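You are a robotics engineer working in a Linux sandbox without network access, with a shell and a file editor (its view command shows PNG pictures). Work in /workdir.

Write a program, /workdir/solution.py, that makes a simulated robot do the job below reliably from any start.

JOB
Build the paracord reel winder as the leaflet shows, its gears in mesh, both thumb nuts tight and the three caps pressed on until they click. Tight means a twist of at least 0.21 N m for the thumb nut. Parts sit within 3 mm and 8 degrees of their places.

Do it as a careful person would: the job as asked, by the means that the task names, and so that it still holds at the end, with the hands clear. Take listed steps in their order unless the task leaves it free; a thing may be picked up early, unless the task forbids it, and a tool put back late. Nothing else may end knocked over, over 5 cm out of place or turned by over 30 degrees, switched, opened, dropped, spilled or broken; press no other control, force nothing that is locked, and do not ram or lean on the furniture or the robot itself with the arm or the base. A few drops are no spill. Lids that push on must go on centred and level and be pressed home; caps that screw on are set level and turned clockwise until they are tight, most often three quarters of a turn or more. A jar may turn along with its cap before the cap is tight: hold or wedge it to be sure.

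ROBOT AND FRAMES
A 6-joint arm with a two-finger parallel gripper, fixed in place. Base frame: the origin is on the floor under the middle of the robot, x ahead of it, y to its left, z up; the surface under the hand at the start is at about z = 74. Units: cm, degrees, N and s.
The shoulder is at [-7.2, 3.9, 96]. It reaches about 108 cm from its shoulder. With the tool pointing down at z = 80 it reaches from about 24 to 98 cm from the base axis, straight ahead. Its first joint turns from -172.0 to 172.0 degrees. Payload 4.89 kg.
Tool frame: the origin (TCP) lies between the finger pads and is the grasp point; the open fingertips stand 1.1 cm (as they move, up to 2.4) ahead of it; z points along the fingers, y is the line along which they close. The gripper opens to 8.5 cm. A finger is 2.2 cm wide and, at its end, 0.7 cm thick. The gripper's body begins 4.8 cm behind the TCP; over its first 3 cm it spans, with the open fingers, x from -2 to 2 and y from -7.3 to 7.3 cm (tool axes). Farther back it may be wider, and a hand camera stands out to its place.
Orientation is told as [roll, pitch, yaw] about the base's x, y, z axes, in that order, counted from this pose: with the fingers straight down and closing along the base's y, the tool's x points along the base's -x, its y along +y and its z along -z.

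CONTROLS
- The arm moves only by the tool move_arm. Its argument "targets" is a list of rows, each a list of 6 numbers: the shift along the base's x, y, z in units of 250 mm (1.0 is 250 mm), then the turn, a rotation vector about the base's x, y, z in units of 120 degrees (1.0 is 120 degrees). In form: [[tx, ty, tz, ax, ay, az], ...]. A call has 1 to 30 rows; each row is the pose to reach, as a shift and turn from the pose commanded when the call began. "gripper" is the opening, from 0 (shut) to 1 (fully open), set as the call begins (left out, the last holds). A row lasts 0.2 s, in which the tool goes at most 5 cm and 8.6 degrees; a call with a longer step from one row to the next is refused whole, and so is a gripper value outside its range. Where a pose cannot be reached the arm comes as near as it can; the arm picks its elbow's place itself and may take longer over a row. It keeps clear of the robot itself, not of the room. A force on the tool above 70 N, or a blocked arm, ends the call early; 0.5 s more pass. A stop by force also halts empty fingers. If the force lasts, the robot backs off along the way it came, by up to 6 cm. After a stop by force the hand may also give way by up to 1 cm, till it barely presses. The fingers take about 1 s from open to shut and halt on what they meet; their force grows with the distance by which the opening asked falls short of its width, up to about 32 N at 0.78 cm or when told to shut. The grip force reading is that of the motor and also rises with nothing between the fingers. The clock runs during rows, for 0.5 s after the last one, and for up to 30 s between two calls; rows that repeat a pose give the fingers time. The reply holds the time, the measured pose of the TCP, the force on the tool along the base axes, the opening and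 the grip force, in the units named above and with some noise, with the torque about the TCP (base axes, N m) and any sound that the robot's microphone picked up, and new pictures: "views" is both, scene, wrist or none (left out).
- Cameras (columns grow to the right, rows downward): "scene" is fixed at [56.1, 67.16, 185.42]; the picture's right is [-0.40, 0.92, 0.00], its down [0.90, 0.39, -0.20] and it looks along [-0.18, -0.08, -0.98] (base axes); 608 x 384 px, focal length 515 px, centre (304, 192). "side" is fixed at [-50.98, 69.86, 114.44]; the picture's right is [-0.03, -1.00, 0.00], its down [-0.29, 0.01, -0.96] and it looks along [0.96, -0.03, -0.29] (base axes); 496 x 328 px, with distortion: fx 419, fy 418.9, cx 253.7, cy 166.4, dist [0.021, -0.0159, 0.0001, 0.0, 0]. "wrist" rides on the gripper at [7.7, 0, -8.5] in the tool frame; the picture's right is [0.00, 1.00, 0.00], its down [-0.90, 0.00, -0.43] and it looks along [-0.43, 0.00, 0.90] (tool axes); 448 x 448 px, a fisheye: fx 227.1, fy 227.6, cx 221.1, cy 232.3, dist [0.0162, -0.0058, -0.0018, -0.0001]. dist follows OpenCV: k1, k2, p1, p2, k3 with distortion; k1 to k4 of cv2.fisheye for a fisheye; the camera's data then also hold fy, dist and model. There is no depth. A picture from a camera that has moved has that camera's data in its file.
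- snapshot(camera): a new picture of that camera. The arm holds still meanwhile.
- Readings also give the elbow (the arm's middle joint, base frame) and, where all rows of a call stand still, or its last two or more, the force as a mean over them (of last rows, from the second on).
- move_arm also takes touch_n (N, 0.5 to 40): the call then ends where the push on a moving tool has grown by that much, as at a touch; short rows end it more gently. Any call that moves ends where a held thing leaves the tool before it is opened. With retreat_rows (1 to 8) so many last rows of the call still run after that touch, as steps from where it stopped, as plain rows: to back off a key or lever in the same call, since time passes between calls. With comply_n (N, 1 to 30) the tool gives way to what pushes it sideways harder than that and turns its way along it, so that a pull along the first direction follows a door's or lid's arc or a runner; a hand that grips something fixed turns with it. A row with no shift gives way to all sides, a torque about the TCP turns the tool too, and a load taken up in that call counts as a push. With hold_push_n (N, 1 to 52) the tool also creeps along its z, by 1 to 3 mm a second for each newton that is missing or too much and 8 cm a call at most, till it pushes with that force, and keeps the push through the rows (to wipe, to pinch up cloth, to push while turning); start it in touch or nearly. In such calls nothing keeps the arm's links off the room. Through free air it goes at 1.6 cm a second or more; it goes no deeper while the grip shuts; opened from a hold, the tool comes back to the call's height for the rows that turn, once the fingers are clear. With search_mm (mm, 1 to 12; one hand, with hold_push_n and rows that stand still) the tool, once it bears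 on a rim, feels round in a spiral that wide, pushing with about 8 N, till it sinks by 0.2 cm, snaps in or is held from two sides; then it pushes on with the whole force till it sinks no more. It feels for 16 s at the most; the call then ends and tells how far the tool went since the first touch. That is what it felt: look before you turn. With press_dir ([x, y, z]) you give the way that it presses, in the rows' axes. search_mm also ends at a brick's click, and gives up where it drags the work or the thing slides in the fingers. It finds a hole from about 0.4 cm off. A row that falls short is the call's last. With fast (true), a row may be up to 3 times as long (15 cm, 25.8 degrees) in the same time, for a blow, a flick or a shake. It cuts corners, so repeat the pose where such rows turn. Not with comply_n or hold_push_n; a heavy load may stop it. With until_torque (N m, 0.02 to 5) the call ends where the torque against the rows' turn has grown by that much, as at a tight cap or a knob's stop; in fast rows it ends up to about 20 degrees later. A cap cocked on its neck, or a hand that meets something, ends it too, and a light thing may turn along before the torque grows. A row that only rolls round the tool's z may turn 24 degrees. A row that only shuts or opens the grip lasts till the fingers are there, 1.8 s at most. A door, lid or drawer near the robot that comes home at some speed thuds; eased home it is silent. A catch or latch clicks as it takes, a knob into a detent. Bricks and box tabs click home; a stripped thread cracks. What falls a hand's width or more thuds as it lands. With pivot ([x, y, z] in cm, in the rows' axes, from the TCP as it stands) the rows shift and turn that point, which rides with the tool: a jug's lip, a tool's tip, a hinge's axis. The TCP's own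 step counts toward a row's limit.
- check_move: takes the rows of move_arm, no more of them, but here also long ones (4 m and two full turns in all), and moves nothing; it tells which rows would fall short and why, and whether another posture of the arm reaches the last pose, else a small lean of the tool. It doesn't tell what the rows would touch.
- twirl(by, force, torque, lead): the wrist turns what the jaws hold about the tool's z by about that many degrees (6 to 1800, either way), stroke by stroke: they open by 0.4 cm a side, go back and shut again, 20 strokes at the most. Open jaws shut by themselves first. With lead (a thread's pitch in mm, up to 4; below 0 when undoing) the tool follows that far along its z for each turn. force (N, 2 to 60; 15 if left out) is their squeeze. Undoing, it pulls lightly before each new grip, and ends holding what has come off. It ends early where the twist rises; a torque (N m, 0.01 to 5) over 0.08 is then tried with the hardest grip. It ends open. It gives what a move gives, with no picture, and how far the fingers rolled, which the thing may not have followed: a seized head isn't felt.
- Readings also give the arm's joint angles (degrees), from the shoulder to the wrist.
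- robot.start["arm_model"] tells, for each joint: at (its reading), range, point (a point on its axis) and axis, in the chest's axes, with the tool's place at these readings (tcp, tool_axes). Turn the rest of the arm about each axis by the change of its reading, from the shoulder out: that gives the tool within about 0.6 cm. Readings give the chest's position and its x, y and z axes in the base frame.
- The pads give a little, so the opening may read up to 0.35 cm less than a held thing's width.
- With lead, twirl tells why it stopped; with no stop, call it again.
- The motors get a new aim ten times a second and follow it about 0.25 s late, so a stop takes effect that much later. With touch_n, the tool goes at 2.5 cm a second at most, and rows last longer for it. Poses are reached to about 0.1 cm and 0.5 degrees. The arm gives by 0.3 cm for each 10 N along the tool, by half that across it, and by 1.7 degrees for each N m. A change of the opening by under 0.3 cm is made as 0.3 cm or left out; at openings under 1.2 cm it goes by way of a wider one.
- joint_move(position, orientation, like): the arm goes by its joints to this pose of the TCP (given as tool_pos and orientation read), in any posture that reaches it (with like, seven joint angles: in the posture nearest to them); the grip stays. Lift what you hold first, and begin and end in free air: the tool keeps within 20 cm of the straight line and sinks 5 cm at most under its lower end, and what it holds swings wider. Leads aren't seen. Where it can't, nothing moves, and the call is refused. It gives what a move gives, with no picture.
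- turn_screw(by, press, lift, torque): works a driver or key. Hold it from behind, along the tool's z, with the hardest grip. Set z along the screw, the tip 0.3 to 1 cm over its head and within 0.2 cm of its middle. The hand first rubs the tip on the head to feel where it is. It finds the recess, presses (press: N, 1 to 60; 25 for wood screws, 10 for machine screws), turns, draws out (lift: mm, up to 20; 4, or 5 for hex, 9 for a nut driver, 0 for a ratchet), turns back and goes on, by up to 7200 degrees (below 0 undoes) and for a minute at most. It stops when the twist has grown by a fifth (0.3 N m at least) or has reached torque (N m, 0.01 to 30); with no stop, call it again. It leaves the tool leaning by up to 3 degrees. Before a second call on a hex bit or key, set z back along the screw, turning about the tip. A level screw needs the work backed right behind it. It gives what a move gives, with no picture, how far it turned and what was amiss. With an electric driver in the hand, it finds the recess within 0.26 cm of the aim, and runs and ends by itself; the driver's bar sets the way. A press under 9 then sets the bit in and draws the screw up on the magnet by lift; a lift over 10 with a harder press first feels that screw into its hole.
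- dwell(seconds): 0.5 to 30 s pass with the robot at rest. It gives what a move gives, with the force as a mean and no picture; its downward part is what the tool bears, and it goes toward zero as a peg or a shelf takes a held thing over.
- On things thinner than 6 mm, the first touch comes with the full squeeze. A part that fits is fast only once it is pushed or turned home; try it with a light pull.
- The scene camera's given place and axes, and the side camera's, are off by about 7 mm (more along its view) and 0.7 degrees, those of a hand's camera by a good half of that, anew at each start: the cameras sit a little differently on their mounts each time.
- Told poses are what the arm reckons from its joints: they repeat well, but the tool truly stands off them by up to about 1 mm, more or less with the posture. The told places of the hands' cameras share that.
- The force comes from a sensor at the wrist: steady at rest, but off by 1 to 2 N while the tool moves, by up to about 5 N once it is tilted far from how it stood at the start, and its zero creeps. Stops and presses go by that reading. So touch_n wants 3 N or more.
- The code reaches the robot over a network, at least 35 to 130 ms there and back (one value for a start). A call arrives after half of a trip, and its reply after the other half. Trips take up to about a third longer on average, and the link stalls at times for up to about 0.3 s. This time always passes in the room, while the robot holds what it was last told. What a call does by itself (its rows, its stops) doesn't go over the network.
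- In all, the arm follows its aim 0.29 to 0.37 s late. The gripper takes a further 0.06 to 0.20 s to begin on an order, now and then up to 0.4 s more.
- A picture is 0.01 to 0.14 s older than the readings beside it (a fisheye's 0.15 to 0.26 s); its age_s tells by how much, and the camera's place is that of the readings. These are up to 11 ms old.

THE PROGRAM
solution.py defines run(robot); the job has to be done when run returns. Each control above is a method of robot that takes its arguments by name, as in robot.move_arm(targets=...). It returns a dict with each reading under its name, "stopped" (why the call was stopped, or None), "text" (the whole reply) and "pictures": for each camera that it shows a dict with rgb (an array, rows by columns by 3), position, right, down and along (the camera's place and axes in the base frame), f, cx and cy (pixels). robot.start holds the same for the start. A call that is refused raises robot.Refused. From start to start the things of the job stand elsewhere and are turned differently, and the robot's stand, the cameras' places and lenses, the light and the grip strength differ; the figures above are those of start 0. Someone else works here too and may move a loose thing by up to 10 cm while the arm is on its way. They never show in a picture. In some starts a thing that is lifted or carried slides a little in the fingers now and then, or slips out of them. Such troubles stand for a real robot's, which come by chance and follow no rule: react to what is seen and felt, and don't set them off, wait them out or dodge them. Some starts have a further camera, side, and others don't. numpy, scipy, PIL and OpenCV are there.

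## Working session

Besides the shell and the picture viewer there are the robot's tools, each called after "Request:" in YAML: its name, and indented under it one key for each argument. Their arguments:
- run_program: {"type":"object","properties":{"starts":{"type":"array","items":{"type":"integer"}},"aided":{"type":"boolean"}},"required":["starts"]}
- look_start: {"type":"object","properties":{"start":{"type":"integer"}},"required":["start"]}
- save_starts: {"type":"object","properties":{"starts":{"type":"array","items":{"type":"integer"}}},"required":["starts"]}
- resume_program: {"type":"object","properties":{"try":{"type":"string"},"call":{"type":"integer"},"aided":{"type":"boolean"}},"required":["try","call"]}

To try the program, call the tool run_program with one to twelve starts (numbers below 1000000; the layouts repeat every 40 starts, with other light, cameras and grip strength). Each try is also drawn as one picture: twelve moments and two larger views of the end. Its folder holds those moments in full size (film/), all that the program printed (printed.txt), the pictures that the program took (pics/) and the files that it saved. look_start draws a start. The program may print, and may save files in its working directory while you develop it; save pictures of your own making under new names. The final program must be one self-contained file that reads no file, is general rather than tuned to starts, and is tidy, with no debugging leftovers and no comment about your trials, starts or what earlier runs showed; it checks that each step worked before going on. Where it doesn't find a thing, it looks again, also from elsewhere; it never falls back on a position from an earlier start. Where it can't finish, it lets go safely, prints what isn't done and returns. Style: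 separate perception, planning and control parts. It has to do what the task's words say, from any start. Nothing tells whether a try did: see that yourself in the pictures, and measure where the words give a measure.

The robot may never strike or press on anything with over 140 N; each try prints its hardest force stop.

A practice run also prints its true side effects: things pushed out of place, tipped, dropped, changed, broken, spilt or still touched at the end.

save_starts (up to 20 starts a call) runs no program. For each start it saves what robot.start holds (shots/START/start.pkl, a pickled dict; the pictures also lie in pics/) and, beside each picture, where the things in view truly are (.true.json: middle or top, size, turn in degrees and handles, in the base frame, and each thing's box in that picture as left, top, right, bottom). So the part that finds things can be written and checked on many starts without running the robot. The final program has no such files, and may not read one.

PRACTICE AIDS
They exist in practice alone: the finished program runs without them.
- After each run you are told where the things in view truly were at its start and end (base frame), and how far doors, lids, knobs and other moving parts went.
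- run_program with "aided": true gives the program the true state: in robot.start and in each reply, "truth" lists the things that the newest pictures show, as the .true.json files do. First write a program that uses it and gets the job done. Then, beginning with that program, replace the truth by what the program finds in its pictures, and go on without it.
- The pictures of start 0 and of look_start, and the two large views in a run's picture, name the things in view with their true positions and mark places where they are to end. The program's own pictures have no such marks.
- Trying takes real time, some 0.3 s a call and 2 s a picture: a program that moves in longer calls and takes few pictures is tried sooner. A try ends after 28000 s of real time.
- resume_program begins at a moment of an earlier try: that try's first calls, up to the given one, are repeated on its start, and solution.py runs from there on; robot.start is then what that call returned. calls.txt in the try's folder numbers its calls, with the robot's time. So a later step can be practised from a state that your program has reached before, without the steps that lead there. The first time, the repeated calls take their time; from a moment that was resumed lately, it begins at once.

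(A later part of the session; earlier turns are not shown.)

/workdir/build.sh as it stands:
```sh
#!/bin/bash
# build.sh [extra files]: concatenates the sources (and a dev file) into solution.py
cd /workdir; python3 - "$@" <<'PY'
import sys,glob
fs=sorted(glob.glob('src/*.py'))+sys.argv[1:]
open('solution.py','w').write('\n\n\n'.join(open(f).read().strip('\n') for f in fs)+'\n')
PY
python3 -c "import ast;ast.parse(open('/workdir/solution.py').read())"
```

```bash
cd /workdir && cp -r src bak/src_045 && cat src/00_head.py src/10_geometry.py src/20_camera.py src/30_site.py
```

```text
"""Builds the paracord reel winder as its leaflet shows.

Perception finds the table, the leaflet, the base and the loose parts by fitting their edges and
colours to the pictures.  Planning picks grasps and paths that the arm reaches without touching
anything.  Control moves the arm and feels each part home.  The job ties them together.
"""

import contextlib
import copy
import functools
import itertools
import math
from dataclasses import dataclass

import cv2
import numpy as np
from scipy.spatial.transform import Rotation
# ----------------------------------------------------------------------------------------------
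# Geometry helpers.  Lengths are in cm, angles in degrees, poses are 4x4 matrices.
# ----------------------------------------------------------------------------------------------

UP = np.array([0.0, 0.0, 1.0])
TOOL_DOWN = np.diag([-1.0, 1.0, -1.0])


def rotation(vector):
    return Rotation.from_rotvec(vector, degrees=True).as_matrix()


def rotation_vector(matrix):
    return Rotation.from_matrix(matrix).as_rotvec(degrees=True)


def pose(position=(0, 0, 0), axes=None):
    result = np.eye(4)
    result[:3, 3] = position
    if axes is not None:
        result[:3, :3] = axes
    return result


def upright(x, y, z, yaw=0.0):
    return pose((x, y, z), rotation((0, 0, yaw)))


def tool_axes(yaw, lean=0.0):
    """Fingers down, pointing `lean` degrees towards the heading `yaw`; the camera is behind."""
    return rotation((0, 0, yaw)) @ rotation((0, -lean, 0)) @ TOOL_DOWN


def inverse(frame):
    return pose(-frame[:3, 3] @ frame[:3, :3], frame[:3, :3].T)


def carry(frame, points):
    return np.asarray(points, float) @ frame[:3, :3].T + frame[:3, 3]


def shifted(frame, shift):
    return pose(frame[:3, 3] + shift, frame[:3, :3])


def turned(frame, vector, about=None):
    about = frame[:3, 3] if about is None else np.asarray(about, float)
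    turn = rotation(vector)
    return pose(about + turn @ (frame[:3, 3] - about), turn @ frame[:3, :3])


def slide(frame, values, about=None):
    """The frame moved over the table by (x, y, yaw)."""
    return shifted(turned(frame, (0.0, 0.0, values[2]), about), (values[0], values[1], 0.0))


def yaw_of(frame):
    """Heading of a frame, read from its y axis (which a lean of the tool leaves level)."""
    return math.degrees(math.atan2(-frame[0, 1], frame[1, 1]))


def lean_of(tool):
    """The lean of a tool pose, as tool_axes counts it."""
    return math.degrees(math.atan2(tool[:3, 2] @ heading(yaw_of(tool)), -tool[2, 2]))


def tilt_of(frame):
    """How far a frame's z axis is from pointing up."""
    return math.degrees(math.acos(np.clip(frame[2, 2], -1.0, 1.0)))


def heading(yaw):
    return np.array([math.cos(math.radians(yaw)), math.sin(math.radians(yaw)), 0.0])


def bearing(vector):
    return math.degrees(math.atan2(vector[1], vector[0]))


def wrap(angle, period=360.0):
    return (angle + period / 2) % period - period / 2


def gap(a, b):
    """Distance between two points, seen from above."""
    return math.hypot(a[0] - b[0], a[1] - b[1])
# ----------------------------------------------------------------------------------------------
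# Perception: cameras and the fitting of edge models to pictures
# ----------------------------------------------------------------------------------------------


def sample(image, pixels):
    """Bilinear look-up of an image at an array of (column, row) places."""
    flat = np.asarray(pixels, np.float32).reshape(-1, 2)
    padded = np.zeros((-(-len(flat) // 1024) * 1024, 2), np.float32)
    padded[:len(flat)] = flat
    values = cv2.remap(image, padded.reshape(-1, 1024, 2), None, cv2.INTER_LINEAR,
                       borderMode=cv2.BORDER_REPLICATE)
    return values.reshape(len(padded), -1)[:len(flat)].reshape(pixels.shape[:-1] + image.shape[2:])


class View:
    """One picture with its camera; for the hand camera also the tool's pose and opening.

    Colours are kept as log(red / green), log(green / blue) and log(brightness).
    """

    def __init__(self, picture, tool=None, opening=0.0, mount=np.zeros(6)):
        self.rgb = np.ascontiguousarray(picture["rgb"])
        self.tone = 100.0 * (self.rgb.astype(np.float32) / 255.0 + 0.02) ** 0.7
        red, green, blue = cv2.split(cv2.GaussianBlur(self.rgb.astype(np.float32), (0, 0), 0.8) + 4.0)
        self.colour = np.log(cv2.merge([red / green, green / blue, (red + green + blue) / 3]))
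        left, _, right = np.linalg.svd([picture["right"], picture["down"], picture["along"]])
        self.told = pose(picture["position"], (left @ right).T)
        self.focal = np.array([picture["f"], picture.get("fy", picture["f"])])
        self.centre = np.array([picture["cx"], picture["cy"]])
        self.fisheye = picture.get("model") == "fisheye"
        self.dist = np.array(picture.get("dist", np.zeros(5)), float)
        self.tool, self.opening = tool, opening
        self.slopes, self.wood = {}, None
        self.heed = np.ones(self.rgb.shape[:2], np.float32)
        self.remount(mount)

    def remount(self, mount):
        """Corrects the told place by a shift and a turn in the camera's own axes."""
        self.frame = self.told @ pose(mount[:3], rotation(mount[3:]))

    @property
    def eye(self):
        return self.frame[:3, 3]

    def _stretch(self, square):
        """The lens' radial scale at this squared angle (fisheye) or squared radius."""
        k = self.dist if self.fisheye else (*self.dist[:2], self.dist[4], 0.0)
        return 1 + square * (k[0] + square * (k[1] + square * (k[2] + square * k[3])))

    def project(self, points):
        local = (points - self.eye) @ self.frame[:3, :3]
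        radius = np.maximum(np.hypot(local[..., 0], local[..., 1]), 1e-9)
        if self.fisheye:
            off_axis = np.arctan2(radius, local[..., 2])
            stretch = self._stretch(np.minimum(off_axis, 1.3) ** 2)
        else:
            off_axis = radius / np.maximum(local[..., 2], 1e-3)
            stretch = self._stretch(np.minimum(off_axis, 1.0) ** 2)
        return local[..., :2] * (off_axis * stretch / radius)[..., None] * self.focal + self.centre

    def rays(self, pixels):
        flat = (np.asarray(pixels, float) - self.centre) / self.focal
        seen = np.maximum(np.hypot(flat[..., 0], flat[..., 1]), 1e-9)
        off_axis = seen
        for _ in range(5):
            off_axis = seen / self._stretch(off_axis ** 2)
        angle = off_axis if self.fisheye else np.arctan(off_axis)
        local = np.concatenate([flat * (np.sin(angle) / seen)[..., None], np.cos(angle)[..., None]], -1)
        return local @ self.frame[:3, :3].T

    def on_level(self, pixels, z):
        rays = self.rays(pixels)
        return self.eye + rays * ((z - self.eye[2]) / np.minimum(rays[..., 2], -1e-3))[..., None]

    def shows(self, points, screens=()):
        """Which points lie in the picture, neither behind the gripper nor behind a (shape, pose)."""
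        pixels = self.project(points)
        inside = np.all((pixels > 4) & (pixels < np.array(self.rgb.shape[1::-1]) - 5), -1)
        if self.tool is not None:
            inside &= np.linalg.norm(pixels - self.centre, axis=-1) < FISHEYE_RADIUS - 4
            gripper = Shape()
            gripper.blocks = gripper_blocks(self.opening)
            screens = [(gripper, self.tool), *screens]
        for screen, place in screens:
            back = inverse(place)
            inside[inside] = ~screen.hides(carry(back, self.eye), carry(back, points[inside]), 0.1)
        return inside

    def ignoring(self, points):
        """A copy of this view in which the edges at these points count for nothing."""
        view = copy.copy(self)
        view.slopes, view.heed = {}, self.heed.copy()
        for pixel in np.round(self.project(points)).astype(int).tolist():
            cv2.circle(view.heed, pixel, 3, 0, -1)
        return view

    def edge_strength(self, pixels, normals, blur=0.7):
        """How sharply the colour changes across the given normals, from 0 to 1."""
        if blur not in self.slopes:
            smooth = cv2.GaussianBlur(self.tone, (0, 0), blur)
            self.slopes[blur] = [self.heed[..., None] * cv2.Sobel(smooth, cv2.CV_32F, *order, scale=1 / 8)
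                                 for order in ((1, 0), (0, 1))]
        by_column, by_row = (sample(slope, pixels) for slope in self.slopes[blur])
        nx, ny = normals[..., :1].astype(np.float32), normals[..., 1:].astype(np.float32)
        across = np.linalg.norm(by_column * nx + by_row * ny, axis=-1)
        along = np.linalg.norm(by_row * nx - by_column * ny, axis=-1)
        strength = np.maximum(across - along, 0.0)
        return strength / (strength + 2.5)

    def nearest_edges(self, pixels, normals, reach):
        """Offset (px) along each normal to the best edge within reach, and how clear that edge is, from 0 to 1."""
        steps = np.arange(-reach - 1.0, reach + 1.01, 0.5)
        tangents = normals[:, ::-1] * (1, -1)
        line = pixels[:, None] + steps[:, None] * normals[:, None]
        profile = sum(sample(self.tone, line + side * tangents[:, None]) for side in (-0.7, 0, 0.7)) / 3
        slope = np.linalg.norm(profile[:, 3:] - profile[:, :-3], axis=-1) / 1.5
        places = (steps[3:] + steps[:-3]) / 2
        before, here, after = slope[:, :-2], slope[:, 1:-1], slope[:, 2:]
        peaks = (here >= before) & (here > after)
        merit = peaks * np.sqrt(here) * np.exp(-(places[1:-1] / reach) ** 2)
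        pick = np.arange(len(pixels)), merit.argmax(1)
        bend = np.minimum(before[pick] - 2 * here[pick] + after[pick], -1e-6)
        offset = places[1:-1][pick[1]] + np.clip(0.25 * (before[pick] - after[pick]) / bend, -0.25, 0.25)
        return offset, np.clip((here[pick] - 0.8) / 3.0, 0.0, 1.0) * peaks[pick] * sample(self.heed, pixels)


def behind_block(eye, points, low, high):
    """Which points are hidden from the eye by an axis-parallel block."""
    enter, leave = 0.0, 1.0
    for axis in range(3):
        way = points[..., axis] - eye[axis] + 1e-9
        first, second = (low[axis] - eye[axis]) / way, (high[axis] - eye[axis]) / way
        enter, leave = np.maximum(enter, np.minimum(first, second)), np.minimum(leave, np.maximum(first, second))
    return enter < leave


def behind_drum(eye, points, x, y, radius, bottom, top):
    """Which points are hidden from the eye by an upright cylinder."""
    way, start = points - eye, eye[:2] - (x, y)
    a = np.maximum(way[..., 0] ** 2 + way[..., 1] ** 2, 1e-12)
    b = way[..., :2] @ start
    root = b * b - a * (start @ start - radius ** 2)
    half = np.sqrt(np.maximum(root, 0.0))
    rise = np.where(np.abs(way[..., 2]) < 1e-9, 1e-9, way[..., 2])
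    first, second = (bottom - eye[2]) / rise, (top - eye[2]) / rise
    enter = np.maximum(np.maximum((-b - half) / a, np.minimum(first, second)), 0.0)
    leave = np.minimum(np.minimum((-b + half) / a, np.maximum(first, second)), 1.0)
    return (root > 0) & (enter < leave)


class Shape:
    """The edges of a thing and the solids that hide them, with z = 0 at its foot."""

    def __init__(self, spacing=0.12):
        self.spacing = spacing
        self.edges = np.zeros((0, 7))    # point, tangent, weight
        self.wires = np.zeros((0, 7))    # point, tangent, radius
        self.drums, self.blocks = [], []
        self.clear = []                  # blocks that take up room but hide nothing

    def __add__(self, other):
        both = Shape(self.spacing)
        both.edges, both.wires = np.vstack([self.edges, other.edges]), np.vstack([self.wires, other.wires])
        both.drums, both.blocks, both.clear = self.drums + other.drums, self.blocks + other.blocks, self.clear + other.clear
        return both

    def add(self, points, tangents, weight):
        self.edges = np.vstack([self.edges, np.column_stack([points, tangents, np.full(len(points), weight)])])
        return self

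    def ring(self, radius, z, x=0.0, y=0.0, weight=1.0):
        count = max(12, int(2 * math.pi * radius / self.spacing))
        angle = np.arange(count) * 2 * math.pi / count
        cos, sin, zero = np.cos(angle), np.sin(angle), np.zeros(count)
        return self.add(np.c_[x + radius * cos, y + radius * sin, zero + z], np.c_[-sin, cos, zero], weight)

    def loop(self, radius, thickness, frame):
        """A ring of round wire in the x-y plane of a frame."""
        ring = Shape(self.spacing).ring(radius, 0.0).edges
        self.wires = np.column_stack([carry(frame, ring[:, :3]), ring[:, 3:6] @ frame[:3, :3].T, ring[:, 6] * thickness / 2])
        return self

    def line(self, start, end, weight=1.0):
        way = np.subtract(end, start)
        length = np.linalg.norm(way)
        count = max(1, int(length / self.spacing))
        points = start + (np.arange(count)[:, None] + 1) / (count + 1) * way
        return self.add(points, np.tile(way / length, (count, 1)), weight)

    def frame(self, x0, x1, y0, y1, z, weight=1.0):
        corners = [(x0, y0, z), (x1, y0, z), (x1, y1, z), (x0, y1, z)]
        for index in range(4):
            self.line(corners[index - 1], corners[index], weight)
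        return self

    def drum(self, radius, bottom, top, x=0.0, y=0.0, weight=1.0):
        """A solid upright cylinder; its two sides count as edges with this weight."""
        self.drums.append((x, y, radius, bottom, top, weight))
        return self

    def block(self, x0, x1, y0, y1, bottom, top):
        self.blocks.append((np.array([x0, y0, bottom]), np.array([x1, y1, top])))
        return self

    def posts(self, x, y, bottom, top, weight=1.0):
        """The four upright edges of a block round the z axis."""
        for corner in itertools.product((-x, x), (-y, y)):
            self.line((*corner, bottom), (*corner, top), weight)
        return self

    def solids(self):
        """The corners of each solid."""
        circle = np.array([heading(angle) for angle in range(0, 360, 20)])
        drums = [np.vstack([circle * radius + (x, y, z) for z in (bottom, top)])
                 for x, y, radius, bottom, top, _ in self.drums]
        return drums + [np.array(list(itertools.product(*zip(low, high)))) for low, high in self.blocks + self.clear]

    def skin(self):
        """Points all over the sides of the solids."""
        rings = [radius * heading(angle) + (x, y, z) for x, y, radius, bottom, top, _ in self.drums
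                 for z in np.linspace(bottom, top, 2 + int((top - bottom) / 0.7)) for angle in range(0, 360, 20)]
        return np.vstack(rings + [box_skin(low, high, 0.7) for low, high in self.blocks + self.clear])

    def hides(self, eye, points, grow):
        hidden = np.zeros(points.shape[:-1], bool)
        for x, y, radius, bottom, top, _ in self.drums:
            hidden |= behind_drum(eye, points, x, y, radius + grow, bottom - grow, top + grow)
        for low, high in self.blocks:
            hidden |= behind_block(eye, points, low - grow, high + grow)
        return hidden

    def contains(self, points, grow):
        inside = [(np.hypot(*(points[:, :2] - (x, y)).T) < radius + grow) & (points[:, 2] > bottom - grow) & (points[:, 2] < top + grow)
                  for x, y, radius, bottom, top, _ in self.drums]
        inside += [np.all((points > low - grow) & (points < high + grow), 1) for low, high in self.blocks + self.clear]
        return np.any(inside, 0)

    def lies_over(self, frame, points, grow):
        """Which points lie in or under the thing in this pose."""
        back = inverse(frame)
        sky, points = 1e5 * back[:3, 2], carry(back, points)
        under = [behind_block(sky, points, low - grow, high + grow) for low, high in self.clear]
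        return np.any([self.hides(sky, points, grow), *under], 0)

    def visible(self, eye):
        """The edges seen from this point of the thing's own frame."""
        sides = Shape(self.spacing)
        for x, y, radius, bottom, top, weight in self.drums:
            distance = gap(eye, (x, y))
            if weight and distance > radius + 0.25 * max(eye[2] - top, bottom - eye[2], 0.0):
                for sign in (-1, 1):
                    angle = bearing(eye[:2] - (x, y)) + sign * math.degrees(math.acos(radius / distance))
                    foot = np.array([x, y, bottom]) + radius * heading(angle)
                    sides.line(foot, foot + (top - bottom) * UP, weight)
        across = np.cross(self.wires[:, 3:6], self.wires[:, :3] - eye)
        across *= self.wires[:, 6:] / (np.linalg.norm(across, axis=1, keepdims=True) + 1e-9)
        for sign in (-1, 1):
            sides.add(self.wires[:, :3] + sign * across, self.wires[:, 3:6], 1.0)
        edges = np.vstack([self.edges, sides.edges])
        return edges[~self.hides(eye, edges[:, :3], -0.02)]


def edges_in_view(shape, frame, view, screens=()):
    """The shape's edges that this view shows; screens are (shape, pose) pairs that may hide them."""
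    edges = shape.visible(carry(inverse(frame), view.eye))
    return edges[view.shows(carry(frame, edges[:, :3]), screens)]


def outline(edges, frame, view):
    """Pixels and unit normals of these edges in the view."""
    pixels = view.project(carry(frame, edges[:, :3]))
    along = view.project(carry(frame, edges[:, :3] + 0.01 * edges[:, 3:6])) - pixels
    along /= np.maximum(np.linalg.norm(along, axis=1, keepdims=True), 1e-9)
    return pixels, along[:, ::-1] * (1, -1)


def align(shape, views, place, spread, reaches=(3, 2, 1.5, 1.5), screens=()):
    """Draws a shape onto the edges in the views.

    place(values, view) gives the shape's pose (and may move the view's camera); the values start
    at zero and are expected within `spread`.  Returns them with the share of edges that were found.
    """
    spread = np.asarray(spread, float)
    values, support = np.zeros(len(spread)), 0.0
    for reach in reaches:
        rows, misses, weights, total = [], [], [], 0.0
        for view in views:
            frame = place(values, view)
            edges = edges_in_view(shape, frame, view, screens)
            if len(edges) < 6:
                continue
            pixels, normals = outline(edges, frame, view)
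            offset, clearness = view.nearest_edges(pixels, normals, reach)
            moved = [view.project(carry(place(values + step, view), edges[:, :3]))
                     for step in 1e-3 * np.eye(len(values))]
            rows.append(np.einsum("kij,ij->ik", np.array(moved) - pixels, normals) * 1e3)
            misses.append(offset)
            weights.append(edges[:, 6] * clearness)
            total += edges[:, 6].sum()
        if not rows:
            return values, 0.0
        rows, misses, weights = np.vstack(rows), np.concatenate(misses), np.concatenate(weights)
        step = np.zeros(len(values))
        for scale in (1.0, 0.6, 0.35, 0.3):
            trust = weights / (1 + ((misses - rows @ step) / (scale * reach)) ** 2)
            step = np.linalg.solve(rows.T @ (rows * trust[:, None]) + np.diag(1 / spread ** 2),
                                   rows.T @ (misses * trust) - values / spread ** 2)
        values = values + step
        support = float(weights[np.abs(misses - rows @ step) < 0.8].sum() / total)
    return values, support
# ----------------------------------------------------------------------------------------------
# Perception: the table and the leaflet
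# ----------------------------------------------------------------------------------------------

TABLE_HEIGHT, TABLE_SIZE = 74.0, np.array([91.6, 57.5])
LEAFLET_WIDTH, LEAFLET_LENGTH, LEAFLET_LEAN = 42.3, 30.2, 28.0


def grid(xs, ys, z=0.0):
    """Points of a level grid, rows along y and columns along x."""
    x, y = np.meshgrid(xs, ys)
    return np.stack([x, y, np.full(x.shape, z)], -1)


def colours_at(views, points, screens=()):
    """The colour of each point in each view, NaN where the view does not show it."""
    colours = np.array([sample(view.colour, view.project(points)) for view in views])
    for colour, view in zip(colours, views):
        colour[~view.shows(points, screens=screens)] = np.nan
    return colours


def mean_seen(values, axis=0):
    """Mean of the values that are not NaN; NaN where there are none."""
    count = np.isfinite(values).sum(axis)
    return np.where(count > 0, np.nansum(values, axis) / np.maximum(count, 1), np.nan)


@dataclass
class Table:
    """The top's middle, with x along it and y away from the robot, and half its length and depth."""
    frame: np.ndarray
    half: np.ndarray

    @property
    def z(self):
        return self.frame[2, 3]

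    @property
    def radius(self):
        return np.linalg.norm(self.half)

    def nearest(self, point):
        """The point of the top, well inside its outline, that is nearest to this one."""
        return carry(self.frame, (*np.clip(carry(inverse(self.frame), point)[:2], 4.0 - self.half, self.half - 4.0), 0.0))

    def inset(self, points):
        """How far inside the top's outline these points lie."""
        return (self.half - np.abs(carry(inverse(self.frame), points)[..., :2])).min(-1)

    def cells(self, step, rim=0.0):
        return carry(self.frame, grid(*(np.arange(rim - half, half - rim, step) for half in self.half)))


def best_rectangle(image, corner, step, half, band):
    """The pose and score of the rectangle along whose sides a level map falls off the most.

    The map's rows run along y and its columns along x, from `corner` in steps of `step`.
    """
    size = len(image)
    middle = np.array(image.shape[::-1]) / 2 - 0.5
    span, reach = np.round(2 * half / step).astype(int), np.round(half / step).astype(int)
    shift, best = max(1, round(band / step)), (0.0, None)
    turn_step = min(3.0, math.degrees(band / half[0]))
    for yaw in np.arange(-90.0, 90.0, turn_step):
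        level = cv2.warpAffine(image, cv2.getRotationMatrix2D(tuple(middle), yaw, 1.0), (size, size), borderValue=np.nan)
        score = np.zeros_like(level)
        for axis, length, distance in ((1, span[1], reach[0]), (0, span[0], reach[1])):
            fall = np.clip(np.nan_to_num(np.roll(level, shift, axis) - np.roll(level, -shift, axis)), -0.25, 0.25)
            fall = cv2.blur(fall, (1, length) if axis else (length, 1), borderType=cv2.BORDER_CONSTANT)
            score += (np.roll(fall, -distance, axis) - np.roll(fall, distance, axis)) * length / (2 * span.sum())
        _, top, _, place = cv2.minMaxLoc(score)
        if top > best[0]:
            centre = corner + step * (np.r_[middle, 0] + rotation((0, 0, yaw)) @ np.r_[place - middle, 0])
            best = top, upright(*centre, yaw)
    return best


def find_table(views, centre):
    """The wooden top near this point: a rectangle that is redder than the room round it."""
    points = grid(*(np.arange(-100.0, 100.0) + c for c in centre[:2]), TABLE_HEIGHT)
    redness = mean_seen(colours_at(views, points))[..., 0].astype(np.float32)
    score, frame = best_rectangle(np.clip(redness, 0.05, 0.6), points[0, 0], 1.0, TABLE_SIZE / 2, 2.0)
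    if score < 0.04:
        return None
    if frame[:2, 1] @ frame[:2, 3] < 0:
        frame = turned(frame, (0, 0, 180))
    return refine_table(Table(frame, TABLE_SIZE / 2), views)


def refine_table(table, views):
    """Moves each side of the table to where the redness falls off most steeply."""
    across, best = np.arange(-3.5, 3.6, 0.25), None
    for turn in np.arange(-2.0, 2.1, 0.5):
        frame, sides, total = table.frame @ upright(0, 0, 0, turn), [], 0.0
        for side in range(4):
            distance, length = table.half[side % 2], table.half[1 - side % 2] - 4
            band = carry(frame @ upright(0, 0, 0, 90 * side), grid(distance + across, np.arange(-length, length, 2.0)))
            redness = np.clip(mean_seen(colours_at(views, band)[..., 0]), -0.1, 0.6)
            fall = np.nansum(np.clip(redness[:, :-4] - redness[:, 4:], -0.2, 0.2), 0)
            sides.append(distance + (across[2:-2][fall.argmax()] if fall.max() > 0.5 else 0.0))
            total += fall.max()
        if best is None or total > best[0]:
            best = total, frame, np.reshape(sides, (2, 2))
    _, frame, (high, low) = best
    return Table(frame @ upright(*(high - low) / 2, 0), (high + low) / 2)


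def leaflet_sheet(foot):
    """The frame of the leaflet's face from that of its lower edge: y runs up the sheet."""
    return foot @ pose(axes=rotation((90 - LEAFLET_LEAN, 0, 0)))


@functools.cache
def leaflet_shape():
    half = LEAFLET_WIDTH / 2
    return Shape(0.5).frame(-half, half, 0, LEAFLET_LENGTH, 0).block(-half, half, 0, LEAFLET_LENGTH, -0.3, 0)


def find_leaflet(views, table):
    """The lower edge of the leaflet: a bright sheet that leans back, with wood round it."""
    half = LEAFLET_WIDTH / 2
    rim = [((x, 0), (0, -1)) for x in np.arange(1 - half, half, 2.0)]
    rim += [((side * half, y), (side, 0)) for side in (-1, 1) for y in np.arange(1.0, 26.0, 2.0)]
    place, outward = np.array(rim).transpose(1, 0, 2)
    place, outward = np.c_[place, np.zeros(len(rim))], np.c_[outward, np.zeros(len(rim))]
    best = (0.0, None)
    for turn in (-8, -4, 0, 4, 8):
        axes = table.frame @ upright(0, 0, 0, turn)
        feet = carry(axes, grid(np.arange(half - table.half[0], table.half[0] - half), np.arange(-12, table.half[1] - 8)))
        feet = feet.reshape(-1, 1, 3)
        inner, outer = (colours_at(views, feet + (place + side * outward) @ leaflet_sheet(axes)[:3, :3].T)
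                        for side in (-0.8, 0.8))
        step = np.minimum(outer[..., 0] - inner[..., 0], 0.3) + 0.3 * np.minimum(inner[..., 2] - outer[..., 2], 0.8)
        score = np.nansum(mean_seen(step), -1) / len(rim)
        if score.max() > best[0]:
            best = score.max(), pose(feet[score.argmax(), 0], axes[:3, :3])
    return best[1] if best[0] > 0.15 else None


def refine_leaflet(foot, views):
    values, _ = align(leaflet_shape(), views, lambda values, _: leaflet_sheet(slide(foot, values)), (1, 1, 3),
                      reaches=(8, 6, 4, 3, 2, 1.5))
    return slide(foot, values)
```

```bash
cd /workdir && cat src/35_parts.py
```

```text
# ----------------------------------------------------------------------------------------------
# Perception: the base and the parts
# ----------------------------------------------------------------------------------------------

# Yellowness, saturation and brightness, each in units of how much the wood varies in it.
COLOUR_AXES = np.array([(-14.5, 8.2, 0.0), (3.3, 5.8, 0.0), (0.0, 0.0, 2.9)])
FAINT_LIKENESS, LEAST_LIKENESS, SURE_LIKENESS = 0.26, 0.35, 0.45
SURE_EVIDENCE, LEAST_SUPPORT = 28.0, 0.45
THREADED_DOUBT, PROPPED_DOUBT = 0.55, 1.6    # the freer a pose is, the more evidence it needs
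PROP_HEIGHTS = (0.7, 1.4, 2.2)
SEARCH_ORDER = (PLATE, LARGE_GEAR, SMALL_GEAR, MIDDLE_GEAR, REEL, CRANK, GUIDE, NUT, CAP, PILLAR, BUSH)


class Scene:
    """What is known of the work place."""

    def __init__(self, table):
        self.table, self.leaflet, self.base = table, None, None
        self.loose = []      # parts on the table
        self.built = {}      # step: its part's pose on the base
        self.lost = []       # parts that have to be found again, as they were last known
        self.missing = []    # lost parts that a search has not found
        self.stands = []     # (shape, pose) of what a part has lain on
        self.blocked = []    # poses of the tool at which it has been held up

    def lose(self, parts):
        self.loose = [part for part in self.loose if part not in parts]
        self.lost += parts

    def without(self, parts):
        """The scene as it would be without these loose parts."""
        scene = copy.copy(self)
        scene.loose = [part for part in self.loose if part not in parts]
        return scene

    def take_up(self, part):
        self.loose.remove(part)
        if part.on_stand:
            self.stands.append((part.kind.stand, part.frame))

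    def raise_all(self, height):
        """Corrects the height of the table and of all that is on it."""
        self.table.frame, self.leaflet, self.base = (shifted(frame, height * UP) for frame in (self.table.frame, self.leaflet, self.base))
        for part in self.loose:
            part.frame = shifted(part.frame, height * UP)

    def assembly(self, without=None):
        """The base and what is on it, as (shape, pose) pairs."""
        base = [] if self.base is None or without is BASE else [(BASE.shape, self.base)]
        return base + [(step.kind.shape, self.base @ frame) for step, frame in self.built.items() if step is not without]

    def things(self, without=None):
        loose = [(part.shape, part.frame) for part in self.loose if part is not without]
        return self.assembly(without) + loose + self.stands

    def screens(self, without=None):
        """All that may hide something."""
        return [(leaflet_shape(), leaflet_sheet(self.leaflet))] + self.things(without)

    def bare(self, points):
        """Which points lie over the table, but not over the leaflet or the base."""
        x, y, _ = np.moveaxis(carry(inverse(self.leaflet), points), -1, 0)
        free = (self.table.inset(points) > -0.5) & ((np.abs(x) > LEAFLET_WIDTH / 2 + 0.3) | (y < -0.3))
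        x, y, _ = np.moveaxis(carry(inverse(self.base), points), -1, 0)
        return free & ((np.abs(x) > BASE_LENGTH / 2) | (np.abs(y) > BASE_WIDTH / 2))

    def wood(self, view):
        """The colour of the table in this view."""
        if view.wood is None:
            points = self.table.cells(2.0, 2.0).reshape(-1, 3)
            points = points[self.bare(points) & view.shows(points, self.screens())]
            nearest = points[np.argsort(np.linalg.norm(points - view.eye, axis=1))[:400]]
            view.wood = np.median(sample(view.colour, view.project(nearest)), 0) if len(nearest) else np.zeros(3)
        return view.wood


def square_cells(centre, reach, step):
    return grid(*(np.arange(-reach, reach, step) + c for c in centre[:2]), centre[2])


def find_base(views, scene):
    """The base: a grey rectangle on the wood, with its white label on the -y side."""
    table = scene.table
    points = square_cells(table.frame[:3, 3] + BASE_TOP * UP, table.radius, 0.5)
    redness = mean_seen(colours_at(views, points, scene.screens()[:1]))[..., 0].astype(np.float32)
    redness[table.inset(points) < 0] = np.nan
    score, frame = best_rectangle(-redness, points[0, 0], 0.5, np.array([BASE_LENGTH, BASE_WIDTH]) / 2, 0.8)
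    if score < 0.1:
        return None
    label = grid(np.arange(LABEL[0], LABEL[1], 0.25), np.arange(LABEL[2] + 0.3, LABEL[3], 0.25), BASE_TOP).reshape(-1, 3)
    frames = [shifted(turned(frame, (0, 0, turn)), -BASE_TOP * UP) for turn in (0, 180)]
    return max(frames, key=lambda option: np.nan_to_num(mean_seen(colours_at(views, carry(option, label))[..., 2].ravel())))


def fit_mount(views, base):
    """How the hand camera sits on its mount, and the base's exact pose, from views of the base."""
    def place(values, view):
        view.remount(values[3:])
        return slide(base, values)

    values, support = align(BASE.shape, views, place, (1, 1, 3) + (0.5,) * 6, reaches=(9, 7, 5, 4, 3, 2, 1.5, 1.5))
    return values[3:], slide(base, values), support


def fit_base(views, scene):
    """The base's exact pose from close views of it, and the share of its edges found."""
    values, support = align(BASE.shape, views, lambda values, _: slide(scene.base, values), (1, 1, 3),
                            (9, 7, 5, 4, 3, 2, 1.5), scene.screens(BASE))
    return slide(scene.base, values), support


def tint_match(contrast, tints):
    """About 1 where a contrast has one of these tints, about 0 where it has none or another one."""
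    contrast, tints = contrast @ COLOUR_AXES.T, tints @ COLOUR_AXES.T
    strengths = np.linalg.norm(tints, axis=1)
    amount = np.maximum(contrast @ tints.T, 0.0) / strengths ** 2
    purity = amount * strengths / (np.linalg.norm(contrast, axis=-1, keepdims=True) + 1e-6)
    return (np.tanh(2.0 * amount) * purity ** 2).max(-1)


def tint_map(views, scene, points):
    """The points' colours against the wood's, from the views that look most nearly down on them."""
    total, weights = np.zeros(points.shape), np.full(points.shape[:-1] + (1,), 1e-12)
    bare = scene.bare(points)
    for view in views:
        way = view.eye - points
        distance = np.linalg.norm(way, axis=-1)
        seen = bare & (way[..., 2] > 0.5 * distance)
        seen[seen] = view.shows(points[seen], scene.screens()[:1] + scene.assembly())
        if seen.any():
            weight = (way[seen, 2:] / distance[seen, None]) ** 6 / distance[seen, None] ** 2
            total[seen] += weight * (sample(view.colour, view.project(points[seen])) - scene.wood(view))
            weights[seen] += weight
    return (total / weights).astype(np.float32)


def ring_mean(image, inner, outer, step):
    ticks = np.arange(-math.ceil(outer / step), math.ceil(outer / step) + 1) * step
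    radius = np.hypot(*np.meshgrid(ticks, ticks))
    kernel = np.clip(np.minimum(radius - inner, outer - radius) / step + 0.5, 0.0, 1.0)
    return cv2.filter2D(image, -1, kernel / kernel.sum())


def covers(part, points, margin):
    """Which points lie over or under a loose part."""
    return part.shape.lies_over(part.frame, points - 10.0 * UP, margin)


def likely_places(kind, tints, points, known):
    """Poses at which a level map of tints may show this kind of part, the most likely first."""
    step, (inner, outer, z) = points[0, 1, 0] - points[0, 0, 0], kind.face
    if kind.oblong:
        yellowness = np.clip(tints @ COLOUR_AXES[0] / (COLOUR_AXES[0] @ kind.tints[0]), -0.5, 1.0).astype(np.float32)
        for part in known:
            yellowness[covers(part, points, 0.6)] = 0.0
        _, frame = best_rectangle(0.25 * yellowness[::2, ::2], points[0, 0], 2 * step, np.array(kind.oblong), 0.5)
        return [] if frame is None else [shifted(frame, -z * UP)]
    rim = 1.53 if kind is CRANK else kind.radius
    contrast = ring_mean(tints, inner, outer, step) - ring_mean(tints, rim + 0.1, rim + 0.7, step)
    merit = (tint_match(contrast, kind.tints) * np.linalg.norm(contrast @ COLOUR_AXES.T, axis=-1) ** 0.5).astype(np.float32)
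    peaks = (merit > 0.1) & (merit == cv2.dilate(merit, np.ones((7, 7))))
    spots = points[peaks][np.argsort(-merit[peaks])]
    for part in known:
        spots = spots[~covers(part, spots, 0.6 * rim)]
    return [pose(spot - z * UP) for spot in spots[:24]]


def face_points(part):
    """Points at which a view from above shows the part's colour."""
    if part.fallen or part.kind is GUIDE and not part.stocked:
        body = part.kind.shape.solids()[0]
        return carry(part.frame, 0.7 * body + 0.3 * body.mean(0))
    inner, outer, z = part.kind.face
    return carry(part.frame, [radius * heading(yaw) + z * UP for radius in np.linspace(inner, outer, 3) for yaw in range(0, 360, 30)])


def best_views(part, views, screens, count=3):
    """The nearest views that show most of this part."""
    face = face_points(part)
    clear = [view for view in views if view.shows(face, screens).mean() > 0.55]
    return sorted(clear, key=lambda view: np.linalg.norm(view.eye - face[0]) + gap(view.eye, face[0]))[:count]


def edge_scores(shape, frame, views, screens, shifts=np.zeros((1, 3))):
    """How clearly the views show the shape's edges after each of these small shifts, from 0 to 1."""
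    found, possible = np.zeros(len(shifts)), 1e-9
    for view in views:
        edges = edges_in_view(shape, frame, view, screens)
        if len(edges):
            pixels = view.project(carry(frame, edges[:, :3]) + shifts[:, None])
            found += view.edge_strength(pixels, outline(edges, frame, view)[1]) @ edges[:, 6]
            possible += edges[:, 6].sum()
    return found / possible


def colour_match(part, views, scene):
    tints = np.array([np.median(sample(view.colour, view.project(face_points(part))), 0) - scene.wood(view) for view in views])
    return tint_match(tints, part.kind.tints).max()


def likeness(part, views, scene, screens):
    """How much the views look like this part, by edges and colour, from 0 to 1."""
    return edge_scores(part.shape, part.frame, views, screens)[0] * math.sqrt(colour_match(part, views, scene))


def sharp_edges(shape, frame, view, screens=()):
    """The length (px) of the edges in the view that this pose fits sharply; it can be compared between poses."""
    edges = edges_in_view(shape, frame, view, screens)
    if not len(edges):
        return 0.0
    pixels, normals = outline(edges, frame, view)
    offset, clearness = view.nearest_edges(pixels, normals, 1.5)
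    overlap = np.exp(-((pixels[:, None] - pixels) ** 2).sum(-1) / 1.5 ** 2).sum(1)
    return ((clearness * np.exp(-(offset / 0.7) ** 2) - 0.12) / overlap).sum()


def evidence(part, views, scene, screens):
    """How much speaks for this part in this pose, by edges and colour; a long part has to show more edges."""
    views = best_views(part, views, screens, 4)
    if not views:
        return 0.0
    edges = sum(sharp_edges(part.shape, part.frame, view, screens) for view in views)
    return edges * math.sqrt(colour_match(part, views, scene)) / max(1.0, part.kind.height / 3.5)


def best_shift(part, views, screens, reach, turns=(0.0,)):
    """The part moved a little, in one of these turns, to where it fits the edges best."""
    ticks = np.arange(-reach, reach + 0.01, 0.1)
    shifts, best = grid(ticks, ticks).reshape(-1, 3), (-1.0, part.frame)
    for turn in turns:
        option = turned(part.frame, (0, 0, turn), part.middle)
        scores = edge_scores(part.shape, option, views, screens, shifts)
        if scores.max() > best[0]:
            best = scores.max(), shifted(option, shifts[scores.argmax()])
    return part.at(best[1])


def has_heading(part):
    """Whether the part looks different when it is turned about the upright."""
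    return bool(part.kind.period) or 30 < tilt_of(part.frame) < 170


def fit_part(part, views, scene, screens, reach=0.5, turns=(0.0,), look_alikes=(0.0,)):
    """The part where the views show it near this pose, and its likeness there; None if they do not show the place."""
    views = best_views(part, views, screens)
    if not views:
        return None, 0.0
    screens = [screen for screen in screens if gap(screen[1][:3, 3], part.position) < 30]
    if reach > 1.5:
        part, reach = best_shift(part, views, screens, reach), 0.5
    part = best_shift(part, views, screens, reach, turns)
    values, _ = align(part.shape, views, lambda values, _: slide(part.frame, values, part.middle),
                      (0.3, 0.3, 3.0 if has_heading(part) else 1e-3), screens=screens)
    part = best_shift(part.at(slide(part.frame, values, part.middle)), views, screens, 0.0, look_alikes)
    return part, likeness(part, views, scene, screens)


def find_parts(kinds, views, scene, centre, reach):
    """Parts of these kinds (one for each entry) that lie ready round this point and are not yet known."""
    maps, found = {}, []
    for kind in sorted(set(kinds), key=SEARCH_ORDER.index):
        level, wanted, fits = round(kind.rest + kind.face[2], 1), kinds.count(kind), []
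        known, screens = scene.loose + found, scene.screens() + [(part.shape, part.frame) for part in found]
        if level not in maps:
            points = square_cells((*centre[:2], scene.table.z + level), reach, 0.2)
            maps[level] = tint_map(views, scene, points), points
        for frame in likely_places(kind, *maps[level], known):
            part, score = fit_part(Part(kind, frame, True), views, scene, screens,
                                   {REEL: 2.4, PLATE: 1.2}.get(kind, 0.5), kind.turns, kind.look_alikes)
            if score > LEAST_LIKENESS and not any(covers(other, part.position[None], 0.5)[0] for other in known):
                if all(gap(part.position, other.position) > 1.0 for _, other in fits):
                    fits.append((score, part))
            if sum(score > SURE_LIKENESS for score, _ in fits) >= wanted:
                break
        found += [part for _, part in sorted(fits, key=lambda fit: -fit[0])[:wanted]]
    return found


def rough_scores(shape, frame, places, views, screens):
    """How well the shape's outline from above, moved from the origin to each place, fits the blurred views."""
    edges = shape.visible(1e3 * frame[2, :3])
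    edges = edges[::1 + len(edges) // 60]
    found, seen = np.zeros(len(places)), np.full(len(places), 1e-9)
    for view in views:
        near = np.linalg.norm(places[:, :2] - view.eye[:2], axis=1) < 0.8 * (view.eye[2] - places[:, 2])
        near[near] = view.shows(places[near] + 0.7 * UP, screens)
        if near.any():
            normals = outline(edges, shifted(frame, places[near].mean(0)), view)[1]
            pixels = view.project((carry(frame, edges[:, :3]) + places[near, None]).astype(np.float32))
            found[near] += view.edge_strength(pixels, normals, 1.3) @ edges[:, 6] / edges[:, 6].sum()
            seen[near] += 1
    return found / seen


def known_edges(view, scene):
    """The points at which this view shows edges of what is known."""
    return np.vstack([carry(frame, edges_in_view(shape, frame, view)[:, :3]) for shape, frame in scene.screens()])


def find_fallen(kind, places, views, scene):
    """The best evidence of a part of this kind that rests in any way at one of these places, and that part.

    The lettering of the base's label is full of edges, so only the first guesses may lie there.
    """
    screens, found = scene.screens(), [(0.0, None)]
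    if not len(places):
        return found[0]
    on_label = Shape().block(*LABEL, 0.0, BASE_TOP).contains(carry(inverse(scene.base), places), 1.0)
    views = [view.ignoring(known_edges(view, scene)) for view in views]
    for tilt, rest in kind.rests():
        step = min(15, round(30 / max(kind.radius, kind.height / 2)))
        yaws = range(0, 360, step) if 0 < tilt < 180 else range(0, min(kind.period, 360) or 1, step)
        scores = np.array([rough_scores(kind.shape, upright(0, 0, 0, yaw) @ rest, places, views, screens) for yaw in yaws])
        for rank in range(5):
            turn, index = np.unravel_index((scores * (~on_label | (rank < 2))).argmax(), scores.shape)
            near = np.linalg.norm(places - places[index], axis=1) < 1.5
            scores[np.ix_(np.abs(wrap(np.array(yaws) - yaws[turn])) < 90, near)] = 0.0
            part = Part(kind, upright(*places[index], yaws[turn]) @ rest)
            part, _ = fit_part(part, views, scene, screens, 0.3, (-step / 3, 0, step / 3) if len(yaws) > 1 else (0,),
                               (0,) if tilt else kind.look_alikes)
            if part:
                found.append((evidence(part, views, scene, screens), part))
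    return max(found, key=lambda option: option[0])


def like_rests(part):
    """The resting poses that look much like this one from above: a part on its side may lie either way round."""
    if abs(tilt_of(part.frame) - 90) > 10 or part.kind.reversible or part.kind is CRANK:
        return [part.frame]
    floor = carry(part.frame, np.vstack(part.kind.shape.solids()))[:, 2].min()
    return [upright(*part.middle[:2], floor, bearing(part.frame[:3, 2]) + turn) @ rest
            for tilt, rest in part.kind.rests() if abs(tilt - 90) < 10 for turn in (0, 180)]


def propped_poses(part):
    """Poses near that of a resting part in which it lies on top of something, or with one side on it."""
    corners = np.vstack(part.kind.shape.solids())
    for rest, prop in itertools.product(like_rests(part), PROP_HEIGHTS):
        yield shifted(rest, prop * UP)
        points = carry(rest, corners)
        for axis in (heading(yaw_of(rest) + turn) for turn in range(0, 360, 45)):
            angle = math.degrees(math.atan2(prop, 0.8 * np.ptp(points @ np.cross(UP, axis))))
            frame = turned(rest, angle * axis, part.middle)
            yield shifted(frame, (points[:, 2].min() - carry(frame, corners)[:, 2].min()) * UP)


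def find_propped(part, views, scene):
    """The best evidence that a part rests near this pose, but raised or tipped by something under it, and that part."""
    screens, shape, found = scene.screens(), part.kind.shape, []
    views = [view.ignoring(known_edges(view, scene)) for view in views]

    def fitted(start):
        def place(values, _=None):
            return shifted(turned(start.frame, values[3:], start.middle), values[:3])

        return part.at(place(align(shape, views, place, (0.3, 0.3, 0.3, 5, 5, 5), (5, 3, 2, 1.5), screens)[0]))

    for start in propped_poses(part):
        option = fitted(best_shift(part.at(start), views, screens, 0.8))
        found.append((evidence(option, views, scene, screens) / PROPPED_DOUBT, option))
    return max(found, key=lambda option: option[0])


def find_threaded(kind, seat, travel, views, scene):
    """The best evidence that a part has come down on a pin or into a slot, up to `travel` over this seat, and that part."""
    screens, found = scene.screens(), [(0.0, None)]
    turns, look_alikes = ((0,), (0,)) if kind.oblong else (kind.turns, kind.look_alikes)
    for height in np.arange(0.0, travel, 0.25):
        part, score = fit_part(Part(kind, shifted(seat, height * UP)), views, scene, screens, 0.1, turns, look_alikes)
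        if score > LEAST_LIKENESS and gap(part.position, seat[:3, 3]) < 0.22:
            found.append((evidence(part, views, scene, screens) / THREADED_DOUBT, part))
    return max(found, key=lambda option: option[0])


def is_seated(step, view, scene):
    """Whether a view shows a step's part on its seat, or a nut on top of its stud."""
    part = Part(step.kind, scene.base @ shifted(step.seat, NUT_TRAVEL * UP * (step.kind is NUT)))
    return fit_part(part, [view], scene, scene.screens(), 0.1, (-6, 0, 6) if step.kind.period else (0,))[1] > FAINT_LIKENESS


def has_moved(part, view, scene):
    """Whether a near view shows that a loose part is no longer where it was."""
    way = view.eye - part.position
    if way[2] < gap(view.eye, part.position) or way[2] > 35:
        return False
    fitted, score = fit_part(part, [view], scene, scene.screens(part), 0.3)
    return fitted is not None and score < FAINT_LIKENESS


def assembly_edges(view, scene, screens):
    """The edges in this view of the base and of the parts that cannot turn out of place on it, in the base's frame."""
    shape = Shape()
    fixed = [(step, step.kind, seat) for step, seat in scene.built.items() if step.kind is PLATE or not step.kind.period]
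    for item, kind, seat in [(BASE, BASE, pose())] + fixed:
        edges = edges_in_view(kind.shape, scene.base @ seat, view, scene.screens(item) + screens)
        shape.add(carry(seat, edges[:, :3]), edges[:, 3:6] @ seat[:3, :3].T, edges[:, 6] * (1.0 if kind is BASE else 0.4))
    return shape


def refit_base(view, scene, screens=()):
    """The base's pose as this view shows it; None if it is not within a few millimetres of where it was."""
    shape = assembly_edges(view, scene, list(screens))

    def fitted(start):
        values, support = align(shape, [view], lambda values, _: slide(start, values), (0.3, 0.3, 0.7), (5, 3, 2, 1.5))
        return sharp_edges(shape, slide(start, values), view), support, slide(start, values)

    score, support, here = fitted(scene.base)
    shifts = grid(*2 * [np.arange(-2.0, 2.01, 0.1)]).reshape(-1, 3)
    rival, _, there = fitted(shifted(scene.base, shifts[edge_scores(shape, scene.base, [view], (), shifts).argmax()]))
    return here if support > LEAST_SUPPORT and (rival < 1.08 * score or gap(here[:3, 3], there[:3, 3]) < 0.2) else None


def fit_held(kind, held, view):
    """A held part's pose in the tool frame, taking its height for granted; None if it has slid or tipped."""
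    frame, ahead = view.tool @ held, heading(yaw_of(view.tool))
    pads = carry(view.tool, (finger_reach(view.opening) - 0.7) * UP)
    spins = kind.period and kind is not GUIDE

    def fitted(shift=(0.0, 0.0, 0.0), spin=0.0, tip=0.0):
        def place(values, _=None):
            return turned(slide(shifted(frame, shift), values[:3] + spin * UP), (tip + values[3]) * view.tool[:3, 1], pads)

        values, _ = align(kind.shape, [view], place, (0.15, 0.1, 3.0 if spins else 1e-3, 5.0 if tip else 1e-3), (4, 2.5, 1.5))
        return sharp_edges(kind.shape, place(values), view) - 0.15 * abs(spin), place(values)

    score, best = max((fitted(spin=spin) for spin in ((0, -6, 6, -12, 12) if spins else (0,))), key=lambda fit: fit[0])
    shifts = [*np.outer((-1.0, -0.7, -0.4, 0.4, 0.7, 1.0), ahead), *np.outer((-0.5, -1.0, -1.6), UP)]
    slid = [rival - 4.5 for rival, there in map(fitted, shifts) if np.linalg.norm(there[:3, 3] - best[:3, 3]) > 0.25]
    tipped = [rival - 10.0 for rival, there in (fitted(tip=tip) for tip in (-22, -11, 11, 22)) if tilt_of(inverse(best) @ there) > 9]
    return inverse(view.tool) @ best if max(slid + tipped) < 1.2 * score else None
```

```bash
cd /workdir && ./build.sh dev/dbg.py
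```

```text
(no output)
```

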